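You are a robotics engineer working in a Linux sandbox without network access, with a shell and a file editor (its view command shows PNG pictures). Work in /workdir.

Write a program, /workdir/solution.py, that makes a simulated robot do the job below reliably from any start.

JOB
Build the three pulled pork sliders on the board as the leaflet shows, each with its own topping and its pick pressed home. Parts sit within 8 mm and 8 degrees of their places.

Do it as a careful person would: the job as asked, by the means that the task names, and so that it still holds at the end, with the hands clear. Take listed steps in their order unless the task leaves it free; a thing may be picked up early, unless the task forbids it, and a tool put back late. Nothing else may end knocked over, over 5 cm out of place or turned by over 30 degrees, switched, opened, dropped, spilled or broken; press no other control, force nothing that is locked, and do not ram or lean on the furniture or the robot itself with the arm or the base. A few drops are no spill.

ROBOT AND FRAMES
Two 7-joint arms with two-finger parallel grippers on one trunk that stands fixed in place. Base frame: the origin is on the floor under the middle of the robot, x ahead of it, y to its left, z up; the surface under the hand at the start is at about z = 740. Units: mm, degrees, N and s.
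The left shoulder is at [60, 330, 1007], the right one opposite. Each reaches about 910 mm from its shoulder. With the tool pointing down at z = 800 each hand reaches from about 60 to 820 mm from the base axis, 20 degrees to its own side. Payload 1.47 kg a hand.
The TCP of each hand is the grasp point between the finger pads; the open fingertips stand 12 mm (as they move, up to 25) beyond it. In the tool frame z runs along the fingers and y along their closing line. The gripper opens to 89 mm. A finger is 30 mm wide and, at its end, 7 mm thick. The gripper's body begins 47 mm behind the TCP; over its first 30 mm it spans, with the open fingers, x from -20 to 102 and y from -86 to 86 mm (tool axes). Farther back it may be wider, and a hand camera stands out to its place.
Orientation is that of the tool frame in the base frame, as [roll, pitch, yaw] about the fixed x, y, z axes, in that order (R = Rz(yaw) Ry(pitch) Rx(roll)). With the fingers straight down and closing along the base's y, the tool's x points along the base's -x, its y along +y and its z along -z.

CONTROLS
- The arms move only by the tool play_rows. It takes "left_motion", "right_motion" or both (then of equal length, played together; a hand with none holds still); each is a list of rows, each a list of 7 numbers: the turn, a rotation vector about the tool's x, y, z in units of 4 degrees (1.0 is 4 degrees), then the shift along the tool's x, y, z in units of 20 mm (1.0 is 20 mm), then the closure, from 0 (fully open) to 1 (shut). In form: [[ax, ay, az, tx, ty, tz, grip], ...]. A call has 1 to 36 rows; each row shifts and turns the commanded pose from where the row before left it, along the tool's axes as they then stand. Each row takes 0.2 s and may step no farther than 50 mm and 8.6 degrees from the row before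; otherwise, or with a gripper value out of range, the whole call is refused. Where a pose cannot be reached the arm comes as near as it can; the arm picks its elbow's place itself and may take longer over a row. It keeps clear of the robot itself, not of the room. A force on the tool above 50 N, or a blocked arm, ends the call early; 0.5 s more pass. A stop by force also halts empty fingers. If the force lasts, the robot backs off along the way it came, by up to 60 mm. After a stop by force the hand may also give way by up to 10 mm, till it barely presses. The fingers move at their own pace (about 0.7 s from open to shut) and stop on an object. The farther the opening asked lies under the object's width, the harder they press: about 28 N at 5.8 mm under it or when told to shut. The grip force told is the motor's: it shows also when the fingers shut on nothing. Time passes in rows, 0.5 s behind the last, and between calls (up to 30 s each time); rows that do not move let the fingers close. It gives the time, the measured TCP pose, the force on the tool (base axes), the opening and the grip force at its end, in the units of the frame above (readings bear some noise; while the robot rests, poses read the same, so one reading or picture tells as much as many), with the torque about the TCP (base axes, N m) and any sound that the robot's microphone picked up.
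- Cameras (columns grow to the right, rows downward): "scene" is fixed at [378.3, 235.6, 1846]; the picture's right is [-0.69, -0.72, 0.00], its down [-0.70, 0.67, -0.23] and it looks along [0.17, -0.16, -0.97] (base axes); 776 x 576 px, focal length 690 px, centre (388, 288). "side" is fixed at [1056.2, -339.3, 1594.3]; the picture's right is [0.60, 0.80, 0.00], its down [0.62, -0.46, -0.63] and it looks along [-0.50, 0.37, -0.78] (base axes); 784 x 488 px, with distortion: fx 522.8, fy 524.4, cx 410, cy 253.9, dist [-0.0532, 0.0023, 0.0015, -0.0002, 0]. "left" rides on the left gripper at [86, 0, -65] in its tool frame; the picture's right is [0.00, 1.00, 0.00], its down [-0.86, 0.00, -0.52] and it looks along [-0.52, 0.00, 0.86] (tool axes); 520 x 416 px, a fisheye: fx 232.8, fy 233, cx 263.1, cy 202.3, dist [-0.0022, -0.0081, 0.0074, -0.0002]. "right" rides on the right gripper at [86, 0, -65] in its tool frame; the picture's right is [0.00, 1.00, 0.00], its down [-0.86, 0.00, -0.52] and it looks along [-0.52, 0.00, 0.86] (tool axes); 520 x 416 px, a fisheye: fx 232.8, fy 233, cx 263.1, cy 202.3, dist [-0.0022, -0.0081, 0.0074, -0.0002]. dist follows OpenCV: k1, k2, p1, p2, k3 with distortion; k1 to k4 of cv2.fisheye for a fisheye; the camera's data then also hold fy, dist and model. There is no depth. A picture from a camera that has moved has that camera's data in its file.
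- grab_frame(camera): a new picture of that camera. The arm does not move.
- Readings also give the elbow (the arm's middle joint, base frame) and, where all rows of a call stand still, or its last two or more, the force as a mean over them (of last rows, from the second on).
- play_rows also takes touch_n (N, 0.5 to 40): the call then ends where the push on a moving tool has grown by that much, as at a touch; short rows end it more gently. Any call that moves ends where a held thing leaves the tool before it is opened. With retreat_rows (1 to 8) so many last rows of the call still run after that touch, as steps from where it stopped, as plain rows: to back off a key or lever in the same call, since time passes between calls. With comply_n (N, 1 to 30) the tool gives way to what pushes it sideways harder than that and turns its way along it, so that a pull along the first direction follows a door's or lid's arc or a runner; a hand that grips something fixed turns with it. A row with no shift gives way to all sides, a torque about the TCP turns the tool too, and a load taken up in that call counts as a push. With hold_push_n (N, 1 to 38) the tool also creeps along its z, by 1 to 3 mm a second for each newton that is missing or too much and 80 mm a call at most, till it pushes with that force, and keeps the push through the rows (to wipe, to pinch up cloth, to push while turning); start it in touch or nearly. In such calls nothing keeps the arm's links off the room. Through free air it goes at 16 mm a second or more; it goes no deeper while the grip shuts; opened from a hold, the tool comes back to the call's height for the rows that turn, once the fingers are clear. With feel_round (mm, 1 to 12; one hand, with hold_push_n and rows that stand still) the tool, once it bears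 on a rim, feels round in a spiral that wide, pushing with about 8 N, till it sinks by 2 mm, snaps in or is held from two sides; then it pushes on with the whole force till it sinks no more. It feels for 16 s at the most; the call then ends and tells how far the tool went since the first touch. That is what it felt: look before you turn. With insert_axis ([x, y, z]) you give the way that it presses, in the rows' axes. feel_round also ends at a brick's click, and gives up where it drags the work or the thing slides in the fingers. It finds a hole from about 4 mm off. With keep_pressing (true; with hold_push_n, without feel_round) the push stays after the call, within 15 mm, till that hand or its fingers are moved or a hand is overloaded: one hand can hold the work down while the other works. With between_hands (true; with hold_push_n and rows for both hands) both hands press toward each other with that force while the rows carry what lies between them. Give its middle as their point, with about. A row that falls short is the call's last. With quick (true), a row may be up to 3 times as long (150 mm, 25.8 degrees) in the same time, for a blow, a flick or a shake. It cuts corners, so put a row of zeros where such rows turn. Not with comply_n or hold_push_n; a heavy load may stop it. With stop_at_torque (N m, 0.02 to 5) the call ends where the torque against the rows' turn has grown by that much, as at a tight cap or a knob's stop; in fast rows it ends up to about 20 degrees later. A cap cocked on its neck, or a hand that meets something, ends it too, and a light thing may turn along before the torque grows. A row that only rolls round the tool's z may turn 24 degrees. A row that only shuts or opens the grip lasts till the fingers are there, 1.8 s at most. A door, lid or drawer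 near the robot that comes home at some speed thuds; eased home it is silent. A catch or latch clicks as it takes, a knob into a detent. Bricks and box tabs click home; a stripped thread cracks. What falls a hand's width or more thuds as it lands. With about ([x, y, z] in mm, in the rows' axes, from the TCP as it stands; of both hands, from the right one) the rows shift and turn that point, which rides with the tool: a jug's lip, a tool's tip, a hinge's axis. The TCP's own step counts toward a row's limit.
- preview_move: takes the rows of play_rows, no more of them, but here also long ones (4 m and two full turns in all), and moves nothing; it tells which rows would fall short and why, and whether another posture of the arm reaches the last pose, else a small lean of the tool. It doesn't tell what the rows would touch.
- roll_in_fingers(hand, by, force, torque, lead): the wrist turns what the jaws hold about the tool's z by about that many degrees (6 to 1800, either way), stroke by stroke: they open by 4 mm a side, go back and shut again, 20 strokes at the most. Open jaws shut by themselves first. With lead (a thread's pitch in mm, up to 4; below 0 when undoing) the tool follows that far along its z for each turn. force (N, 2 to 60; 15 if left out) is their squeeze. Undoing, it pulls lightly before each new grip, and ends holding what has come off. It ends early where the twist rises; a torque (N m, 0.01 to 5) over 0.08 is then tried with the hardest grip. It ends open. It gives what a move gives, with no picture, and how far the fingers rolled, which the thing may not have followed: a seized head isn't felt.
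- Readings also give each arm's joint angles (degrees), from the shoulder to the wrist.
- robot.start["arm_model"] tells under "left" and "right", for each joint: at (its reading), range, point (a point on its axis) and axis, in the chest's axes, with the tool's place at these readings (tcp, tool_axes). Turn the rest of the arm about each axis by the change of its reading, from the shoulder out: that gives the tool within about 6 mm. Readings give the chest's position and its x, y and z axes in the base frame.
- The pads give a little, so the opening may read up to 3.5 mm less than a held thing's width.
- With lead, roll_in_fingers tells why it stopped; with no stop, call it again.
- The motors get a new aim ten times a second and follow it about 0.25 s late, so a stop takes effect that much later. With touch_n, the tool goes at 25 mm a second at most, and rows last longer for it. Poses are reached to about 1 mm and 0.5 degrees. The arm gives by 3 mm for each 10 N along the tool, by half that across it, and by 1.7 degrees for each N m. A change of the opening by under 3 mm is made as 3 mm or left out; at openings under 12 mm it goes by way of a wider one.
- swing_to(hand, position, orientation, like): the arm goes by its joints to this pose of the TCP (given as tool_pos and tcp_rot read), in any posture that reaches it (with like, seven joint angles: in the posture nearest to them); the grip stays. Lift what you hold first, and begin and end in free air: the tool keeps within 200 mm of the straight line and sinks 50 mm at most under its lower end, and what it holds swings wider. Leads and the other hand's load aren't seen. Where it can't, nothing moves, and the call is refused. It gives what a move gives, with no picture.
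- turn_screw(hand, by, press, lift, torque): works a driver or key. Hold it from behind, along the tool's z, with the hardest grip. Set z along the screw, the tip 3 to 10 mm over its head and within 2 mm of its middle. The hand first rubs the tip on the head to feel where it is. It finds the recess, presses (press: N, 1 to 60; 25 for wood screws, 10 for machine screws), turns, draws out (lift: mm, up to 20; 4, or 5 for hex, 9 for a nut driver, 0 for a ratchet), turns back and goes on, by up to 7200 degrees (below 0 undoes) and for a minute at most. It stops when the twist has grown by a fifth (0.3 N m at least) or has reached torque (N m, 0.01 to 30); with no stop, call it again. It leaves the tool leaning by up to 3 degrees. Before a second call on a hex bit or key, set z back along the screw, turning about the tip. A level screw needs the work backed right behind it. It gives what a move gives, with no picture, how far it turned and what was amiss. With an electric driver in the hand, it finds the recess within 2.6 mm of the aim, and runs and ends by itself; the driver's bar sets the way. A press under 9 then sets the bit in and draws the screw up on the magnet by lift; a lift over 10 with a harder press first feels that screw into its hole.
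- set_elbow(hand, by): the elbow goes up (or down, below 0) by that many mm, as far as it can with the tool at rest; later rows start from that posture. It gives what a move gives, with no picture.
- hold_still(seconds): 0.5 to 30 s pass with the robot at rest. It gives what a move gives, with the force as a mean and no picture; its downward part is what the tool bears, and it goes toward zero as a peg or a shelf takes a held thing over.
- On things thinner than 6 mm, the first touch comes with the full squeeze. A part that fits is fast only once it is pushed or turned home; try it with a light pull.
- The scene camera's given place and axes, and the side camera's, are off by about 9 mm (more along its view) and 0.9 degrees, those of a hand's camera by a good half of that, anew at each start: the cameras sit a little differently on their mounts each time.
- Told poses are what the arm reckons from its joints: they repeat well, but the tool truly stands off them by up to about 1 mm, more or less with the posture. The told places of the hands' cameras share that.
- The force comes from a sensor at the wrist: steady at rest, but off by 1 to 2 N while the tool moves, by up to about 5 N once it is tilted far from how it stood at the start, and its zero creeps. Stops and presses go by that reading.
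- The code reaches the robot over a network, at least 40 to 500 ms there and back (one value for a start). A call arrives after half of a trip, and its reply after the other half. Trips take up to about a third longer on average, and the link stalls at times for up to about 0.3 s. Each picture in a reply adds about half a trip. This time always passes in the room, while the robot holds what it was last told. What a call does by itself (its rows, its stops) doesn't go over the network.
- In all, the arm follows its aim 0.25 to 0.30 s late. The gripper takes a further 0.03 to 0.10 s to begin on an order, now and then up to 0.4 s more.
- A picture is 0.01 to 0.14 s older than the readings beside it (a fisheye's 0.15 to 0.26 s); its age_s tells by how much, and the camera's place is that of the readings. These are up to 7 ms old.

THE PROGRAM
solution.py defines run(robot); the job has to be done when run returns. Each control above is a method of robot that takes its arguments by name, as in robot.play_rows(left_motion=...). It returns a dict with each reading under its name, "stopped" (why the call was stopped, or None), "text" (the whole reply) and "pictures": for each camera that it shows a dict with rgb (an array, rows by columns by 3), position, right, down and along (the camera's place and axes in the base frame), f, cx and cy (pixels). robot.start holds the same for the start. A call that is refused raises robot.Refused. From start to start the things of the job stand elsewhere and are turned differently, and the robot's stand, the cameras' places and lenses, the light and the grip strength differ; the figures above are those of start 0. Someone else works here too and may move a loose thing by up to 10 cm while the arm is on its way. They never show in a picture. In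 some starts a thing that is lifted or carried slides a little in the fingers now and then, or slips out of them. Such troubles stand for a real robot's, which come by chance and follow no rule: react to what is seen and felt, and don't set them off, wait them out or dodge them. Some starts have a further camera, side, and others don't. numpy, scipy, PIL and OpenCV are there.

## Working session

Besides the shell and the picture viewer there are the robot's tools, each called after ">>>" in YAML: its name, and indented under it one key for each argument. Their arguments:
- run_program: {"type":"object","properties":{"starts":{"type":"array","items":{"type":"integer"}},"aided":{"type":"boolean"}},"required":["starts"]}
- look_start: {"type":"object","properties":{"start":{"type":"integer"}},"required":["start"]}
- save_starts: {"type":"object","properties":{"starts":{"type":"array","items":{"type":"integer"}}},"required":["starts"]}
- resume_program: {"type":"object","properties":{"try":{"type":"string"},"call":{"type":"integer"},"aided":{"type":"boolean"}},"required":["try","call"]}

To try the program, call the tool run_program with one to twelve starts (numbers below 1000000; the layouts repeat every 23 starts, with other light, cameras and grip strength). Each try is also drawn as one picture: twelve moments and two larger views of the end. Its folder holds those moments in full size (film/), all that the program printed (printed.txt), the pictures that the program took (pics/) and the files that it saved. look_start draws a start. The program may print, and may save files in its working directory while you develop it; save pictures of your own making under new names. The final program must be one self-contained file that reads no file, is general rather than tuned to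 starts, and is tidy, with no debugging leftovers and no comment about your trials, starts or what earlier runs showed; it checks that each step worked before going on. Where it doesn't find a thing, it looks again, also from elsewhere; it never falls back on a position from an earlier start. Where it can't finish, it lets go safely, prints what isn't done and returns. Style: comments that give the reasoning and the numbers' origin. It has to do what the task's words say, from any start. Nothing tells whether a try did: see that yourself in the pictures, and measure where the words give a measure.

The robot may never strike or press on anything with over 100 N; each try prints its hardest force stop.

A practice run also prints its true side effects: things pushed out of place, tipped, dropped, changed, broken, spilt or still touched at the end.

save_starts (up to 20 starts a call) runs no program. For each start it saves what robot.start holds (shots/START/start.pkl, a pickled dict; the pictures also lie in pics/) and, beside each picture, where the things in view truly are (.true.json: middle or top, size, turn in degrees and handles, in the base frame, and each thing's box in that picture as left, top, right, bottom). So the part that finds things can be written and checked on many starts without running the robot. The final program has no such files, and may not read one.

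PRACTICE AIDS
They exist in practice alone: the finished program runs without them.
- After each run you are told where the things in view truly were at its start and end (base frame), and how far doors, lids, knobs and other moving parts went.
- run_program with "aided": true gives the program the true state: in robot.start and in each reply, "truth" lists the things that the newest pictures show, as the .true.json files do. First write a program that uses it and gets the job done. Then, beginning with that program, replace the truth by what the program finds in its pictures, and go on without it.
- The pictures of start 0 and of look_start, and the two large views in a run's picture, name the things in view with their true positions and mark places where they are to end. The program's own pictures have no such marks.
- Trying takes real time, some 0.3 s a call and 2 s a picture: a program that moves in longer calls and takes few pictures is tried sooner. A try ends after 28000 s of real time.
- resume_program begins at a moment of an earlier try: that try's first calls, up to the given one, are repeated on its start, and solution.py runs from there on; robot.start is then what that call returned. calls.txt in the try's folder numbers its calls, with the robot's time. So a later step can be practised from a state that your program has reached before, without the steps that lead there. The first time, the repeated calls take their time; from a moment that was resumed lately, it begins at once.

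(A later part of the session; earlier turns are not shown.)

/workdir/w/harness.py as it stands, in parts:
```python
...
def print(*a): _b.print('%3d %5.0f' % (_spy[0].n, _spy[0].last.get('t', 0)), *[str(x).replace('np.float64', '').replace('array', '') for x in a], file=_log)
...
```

View /workdir/runs/107_start390/film.png

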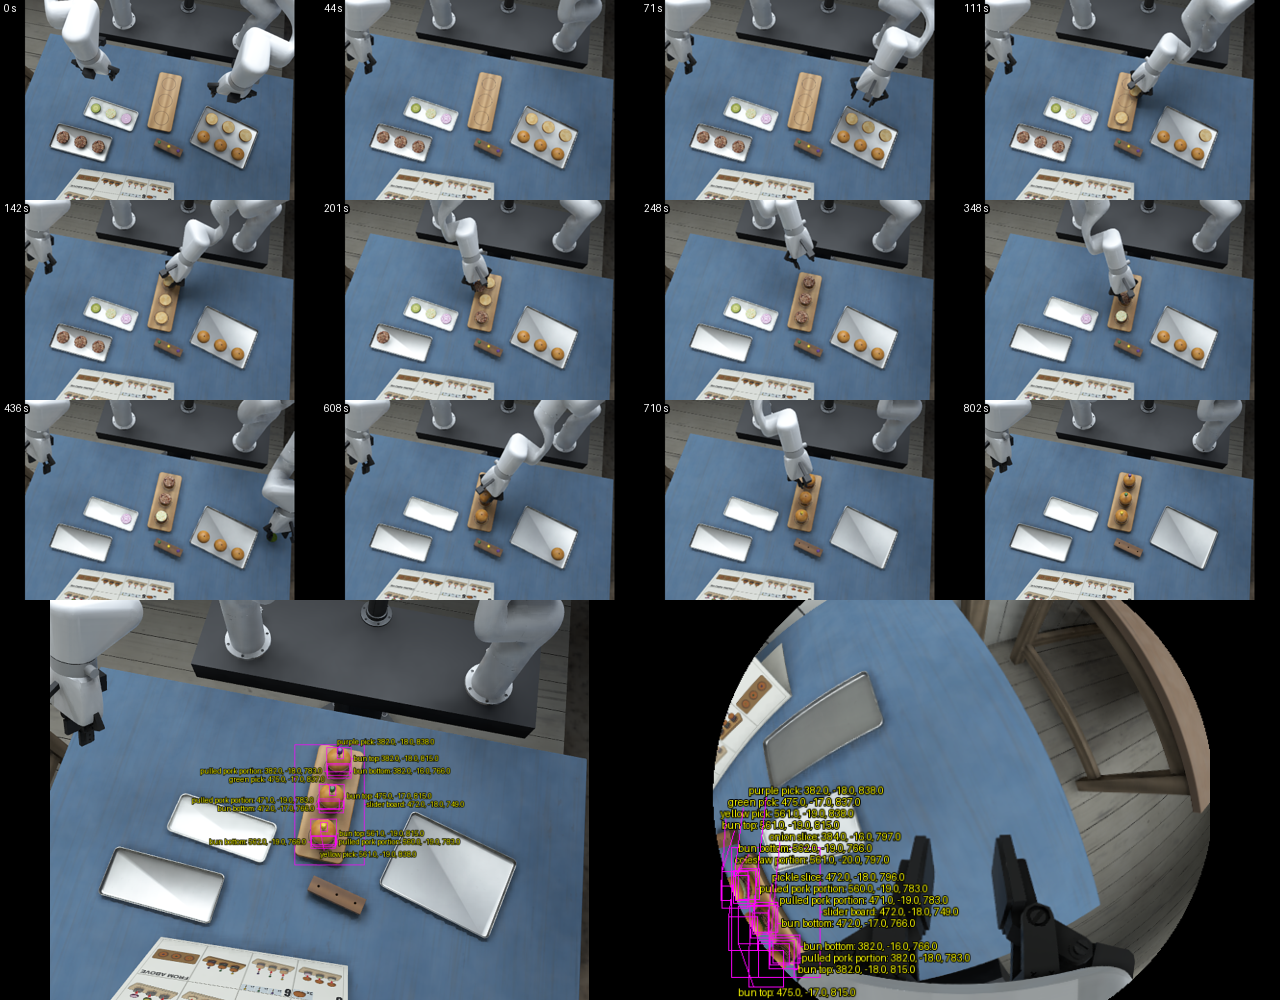

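```bash
cd /workdir; cat > w/j107.py <<'E'
import numpy as np
D={379:((542,42,-150),[464,-2,620,86,620,87,467,-3,541,43,542,43,541,42,543,43,619,87,466,-2,466,-3,620,87,620,87,543,43,467,-3]),
380:((559,111,-156),[477,74,640,148,641,147,480,73,557,111,558,112,558,112,559,113,638,147,477,75,478,76,640,147,640,147,559,113,480,73]),
381:((517,80,-162),[432,53,600,107,601,106,434,54,516,80,516,80,517,80,519,80,601,108,432,53,432,54,603,105,603,105,519,80,434,54]),
382:((539,40,20),[454,9,622,69,623,71,458,8,539,39,539,38,540,39,541,39,623,71,456,8,457,8,624,70,624,70,541,39,458,8]),
383:((498,22,37),[426,-31,569,74,570,75,428,-33,498,22,498,21,498,22,499,23,568,75,426,-31,427,-31,569,74,569,74,499,23,428,-33]),
384:((525,123,-162),[441,94,608,151,609,150,442,96,524,123,524,124,525,122,528,123,609,151,441,95,441,95,610,151,610,151,528,123,442,96]),
385:((520,100,68),[484,19,553,182,552,182,487,17,520,101,519,101,519,100,521,99,552,183,485,16,486,17,554,182,554,182,521,99,487,17]),
386:((555,63,-148),[480,17,629,110,629,111,480,16,555,62,554,63,556,63,557,63,631,110,479,17,480,18,632,109,632,109,557,63,480,16]),
387:((585,60,125),[532,132,636,-15,532,132,535,131,586,60,584,59,584,59,586,61,636,-15,531,133,635,-14,637,-14,535,131,586,61,637,-14]),
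388:((516,60,21),[433,28,598,93,599,90,433,27,516,60,516,60,516,60,516,61,598,91,434,28,434,29,600,91,600,91,516,61,433,27]),
389:((499,119,-23),[417,153,580,83,416,153,421,154,499,120,497,117,499,118,501,117,580,84,416,153,580,84,581,85,421,154,501,117,581,85]),
390:((472,-18,179),[382,-16,560,-19,561,-20,382,-18,472,-17,471,-19,472,-18,475,-17,562,-19,382,-18,384,-16,561,-19,561,-19,475,-17,382,-18])}
for s,((x,y,a),p) in D.items():
    u=np.array([np.cos(np.radians(a)),np.sin(np.radians(a))]); R=np.array([x,y])+np.outer([-88,0,88],u)
    P=np.reshape(p,(-1,2)); d=np.linalg.norm(P[:,None]-R,axis=2); k=d.argmin(1)
    ok=all(sorted(k[i:12:4])==[0,1,2] for i in range(4)) and list(k[2:12:4])==list(k[12:]) and k[6]==1
    print(s,'max off %.1f'%d.min(1).max(),'stacks/picks match',ok)
E
python3 w/j107.py; md5sum solution.py runs/107_start390/solution.py w/final_v5.py
```

```text
379 max off 2.1 stacks/picks match True
380 max off 2.6 stacks/picks match True
381 max off 3.2 stacks/picks match True
382 max off 2.5 stacks/picks match True
383 max off 2.1 stacks/picks match True
384 max off 3.0 stacks/picks match True
385 max off 3.2 stacks/picks match True
386 max off 2.5 stacks/picks match True
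387 max off 3.6 stacks/picks match True
388 max off 1.9 stacks/picks match True
389 max off 3.1 stacks/picks match True
390 max off 3.2 stacks/picks match True
c2f3e679c50bd5c5840c8e76725cc71a  solution.py
c2f3e679c50bd5c5840c8e76725cc71a  runs/107_start390/solution.py
c2f3e679c50bd5c5840c8e76725cc71a  w/final_v5.py
```

```bash
cd /workdir; sed -n 1,60p solution.py; tail -75 solution.py
```

```text
"""Builds the three pulled pork sliders on the board, layer by layer as the leaflet shows.

The fixed scene camera only tells roughly where things are. All fine work goes by the hand cameras, which are first
calibrated on the rings printed on the board. Each part is then sighted from two heights, gripped lightly, measured
again in the fingers beside its stack, set down by touch and checked from above. A step that fails raises Trouble:
the hands let go, the part is searched for, and the step is done anew. Food that has tumbled is first laid face up
again; a pick that has fallen is laid out on the table and raised from there.

Lengths are in mm, angles in degrees and forces in N, in the base frame. A part's "foot" is the middle of its
underside. A "heading" is the direction, about the base's z, toward which the fingers lean.
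"""

from collections import namedtuple
from itertools import chain, product

import cv2
import numpy as np
from scipy.ndimage import binary_erosion, maximum_filter1d
from scipy.optimize import least_squares
from scipy.spatial.transform import Rotation

# ---------------------------------------------------------------- the things

# Heights: the table's is given; the others add the measured sizes of the things that stand on it.
TABLE_Z = 740.0
DISH_Z, RIM_Z = 744.0, 753.0  # floor and rim of the three dishes
BOARD_Z = 758.0
HOLDER_Z, PICK_REST_Z = 768.0, 747.0  # top of the picks' holder, and the point of a pick that stands in it
LEVELS = (DISH_Z, 764.0, 785.0, 805.0)  # heights to search at, from a dish up to a topped stack, about 20 apart
WORK_AREA = (280, 880, -640, 700)  # x from, x to, y from, y to: as much of the table as the arms reach

BOARD_HALF = np.array([145.0, 58.0])  # the board measures 290 by 116
RING_RADIUS, RING_PITCH = 33.3, 88.0  # the three rings printed along its middle

# A hue is (log red/green, log green/blue) less the table's, which cancels the light and the camera's colour cast.
# A third number tells how much more log red than the table the thing has in full light, and so when it clips.
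# All are measured in the hand cameras' pictures.
TABLE_HUE, WOOD_HUE, STEM_HUE = (0.0, 0.0, 0.0), (0.44, 0.56, 0.85), (0.35, 0.45, 1.0)

# squeeze: the opening that holds the part with about 4 N, or with 2 N for the springy buns and pickle, on which the
# force swings as the fingers close. It lies under the width, as the pads and the food give.
# hue, back: of the upper and the lower face. grain: the scatter of log brightness over the upper face.
# outline: (radius, height) of the rings that can make up the part's silhouette; of a pick, those of its head.
Part = namedtuple("Part", "name radius height squeeze hue back grain outline")
DOME = ((28.3, 2), (28.3, 8), (26, 15), (19, 22), (8, 26.5))
HEAD = ((4.8, 46), (5.9, 49), (5.9, 56), (4.3, 60))
BOTTOM = Part("bun bottom", 29, 16, 51.5, (0.37, 0.55, 1.0), (0.60, 0.94, 0.9), 0.0, ((27.0, 2), (27.6, 16)))
PORK = Part("pulled pork", 27, 18, 50.7, (0.51, 0.42, 0.6), (0.50, 0.38, 0.6), 0.12, ((26.7, 0), (26.7, 16)))
COLESLAW = Part("coleslaw", 25, 10, 45.7, (0.23, 0.43, 1.0), (0.23, 0.45, 1.0), 0.044, ((24.3, 0), (24.3, 10)))
PICKLE = Part("pickle", 24, 10, 42.5, (0.21, 0.86, 0.85), (-0.02, 1.30, 0.2), 0.038, ((22.5, 0), (22.5, 10)))
ONION = Part("onion", 25, 10, 46.0, (0.36, 0.08, 1.05), (1.10, -0.50, 0.6), 0.076, ((24.3, 0), (24.3, 10)))
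TOP = Part("bun top", 29, 27, 51.5, (0.58, 0.86, 0.9), (0.58, 0.92, 0.9), 0.044, DOME)
YELLOW = Part("yellow pick", 7, 60, 0, (0.39, 1.42, 1.0), (0.39, 1.42, 1.0), 0, HEAD)
GREEN = Part("green pick", 7, 60, 0, (-0.36, 0.73, -0.1), (-0.36, 0.73, -0.1), 0, HEAD)
PURPLE = Part("purple pick", 7, 60, 0, (0.60, -0.48, 0.25), (0.60, -0.48, 0.25), 0, HEAD)

# The leaflet's steps, each from the left slider to the right one.
LAYERS = [(BOTTOM,) * 3, (PORK,) * 3, (COLESLAW, PICKLE, ONION), (TOP,) * 3]
PICKS = (YELLOW, GREEN, PURPLE)
PARTS = (BOTTOM, PORK, COLESLAW, PICKLE, ONION, TOP) + PICKS
            push, depth = hand.force[2] - rest, mouth[2] - hand.position[2]
            if hand.heard or push > 16 or depth > PICK_DEPTH + 10:
                break
            hand.play([*hand.steps([(at_height(mouth, hand.position[2] - step), hand.axes)]), STILL])
        return bool(hand.heard) or push > 16 and depth > PICK_DEPTH

    def pin(self, part, index):
        """Presses a slider's pick home."""
        hand = self.raise_pick(part) if part in self.strays else None
        hand = hand or self.fetch(part, self.site(index))
        hole = at_height(hand.load.source, self.site(index)[2])
        if apart(hole, self.site(index)) < 10:  # an earlier attempt has left the pick standing in the bun
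            mouth = hand.position + hole - hand.load.source
        else:
            self.check_load(hand, hand.move(hand.position + (HOLDER_Z - PICK_REST_Z + 5) * UP, step=6))
            view = self.present(hand, index)
            bun = self.see_layer(view, index, -1, 8)
            hole = bun and find_hole(view, bun.foot)
            if hole is None:
                raise Trouble("the bun's hole is not seen")
            mouth = self.enter_hole(hand, hole)
        home = self.press_home(hand, mouth)
        self.release(hand)
        if not home:
            self.strays[part] = hole
            raise Trouble("the %s did not snap home" % part.name)
        self.stacks[index].append(part)
        self.inspect(hand, index)

    def missing(self):
        """The steps still to do, in the leaflet's order. The far slider comes first, to reach over no higher one."""
        order = range(3) if self.board is None else np.argsort(-ring_centres(self.board)[:, 0])
        return [(parts[index], index) for layer, parts in enumerate(LAYERS + [PICKS])
                for index in order if len(self.stacks[index]) <= layer]

    def prepare(self):
        for hand in self.hands:
            hand.swing(*hand.parking_pose())
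        self.find_board()

    def build(self):
        """Does the next missing step until none is left and a last look confirms it. A step gets seven attempts."""
        self.prepare()
        setbacks = []
        while True:
            step = next(iter(self.missing()), None)
            try:
                if step is None:
                    for index in range(3):
                        self.inspect(self.take_hand(self.site(index)), index)
                    return
                (self.pin if step[0] in PICKS else self.seat)(*step)
            except (Trouble, self.robot.Refused) as trouble:
                print("Setback: %s." % trouble)
                for hand in self.hands:
                    self.let_go(hand)
                setbacks.append(step)
                if setbacks.count(step) == 7:
                    raise


def run(robot):
    job = Job(robot)
    try:
        job.build()
        print("The three sliders are built.")
    except (Trouble, robot.Refused) as trouble:
        left = ["the %s of slider %d" % (part.name, index + 1) for part, index in job.missing()]
        print("Stopped: %s. Not done: %s." % (trouble, ", ".join(left) or "the last check"))
    for hand in job.hands:
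        try:
            job.let_go(hand)
            hand.park()
        except (Trouble, robot.Refused) as trouble:
            print("The %s hand is not parked: %s." % (hand.side, trouble))
```

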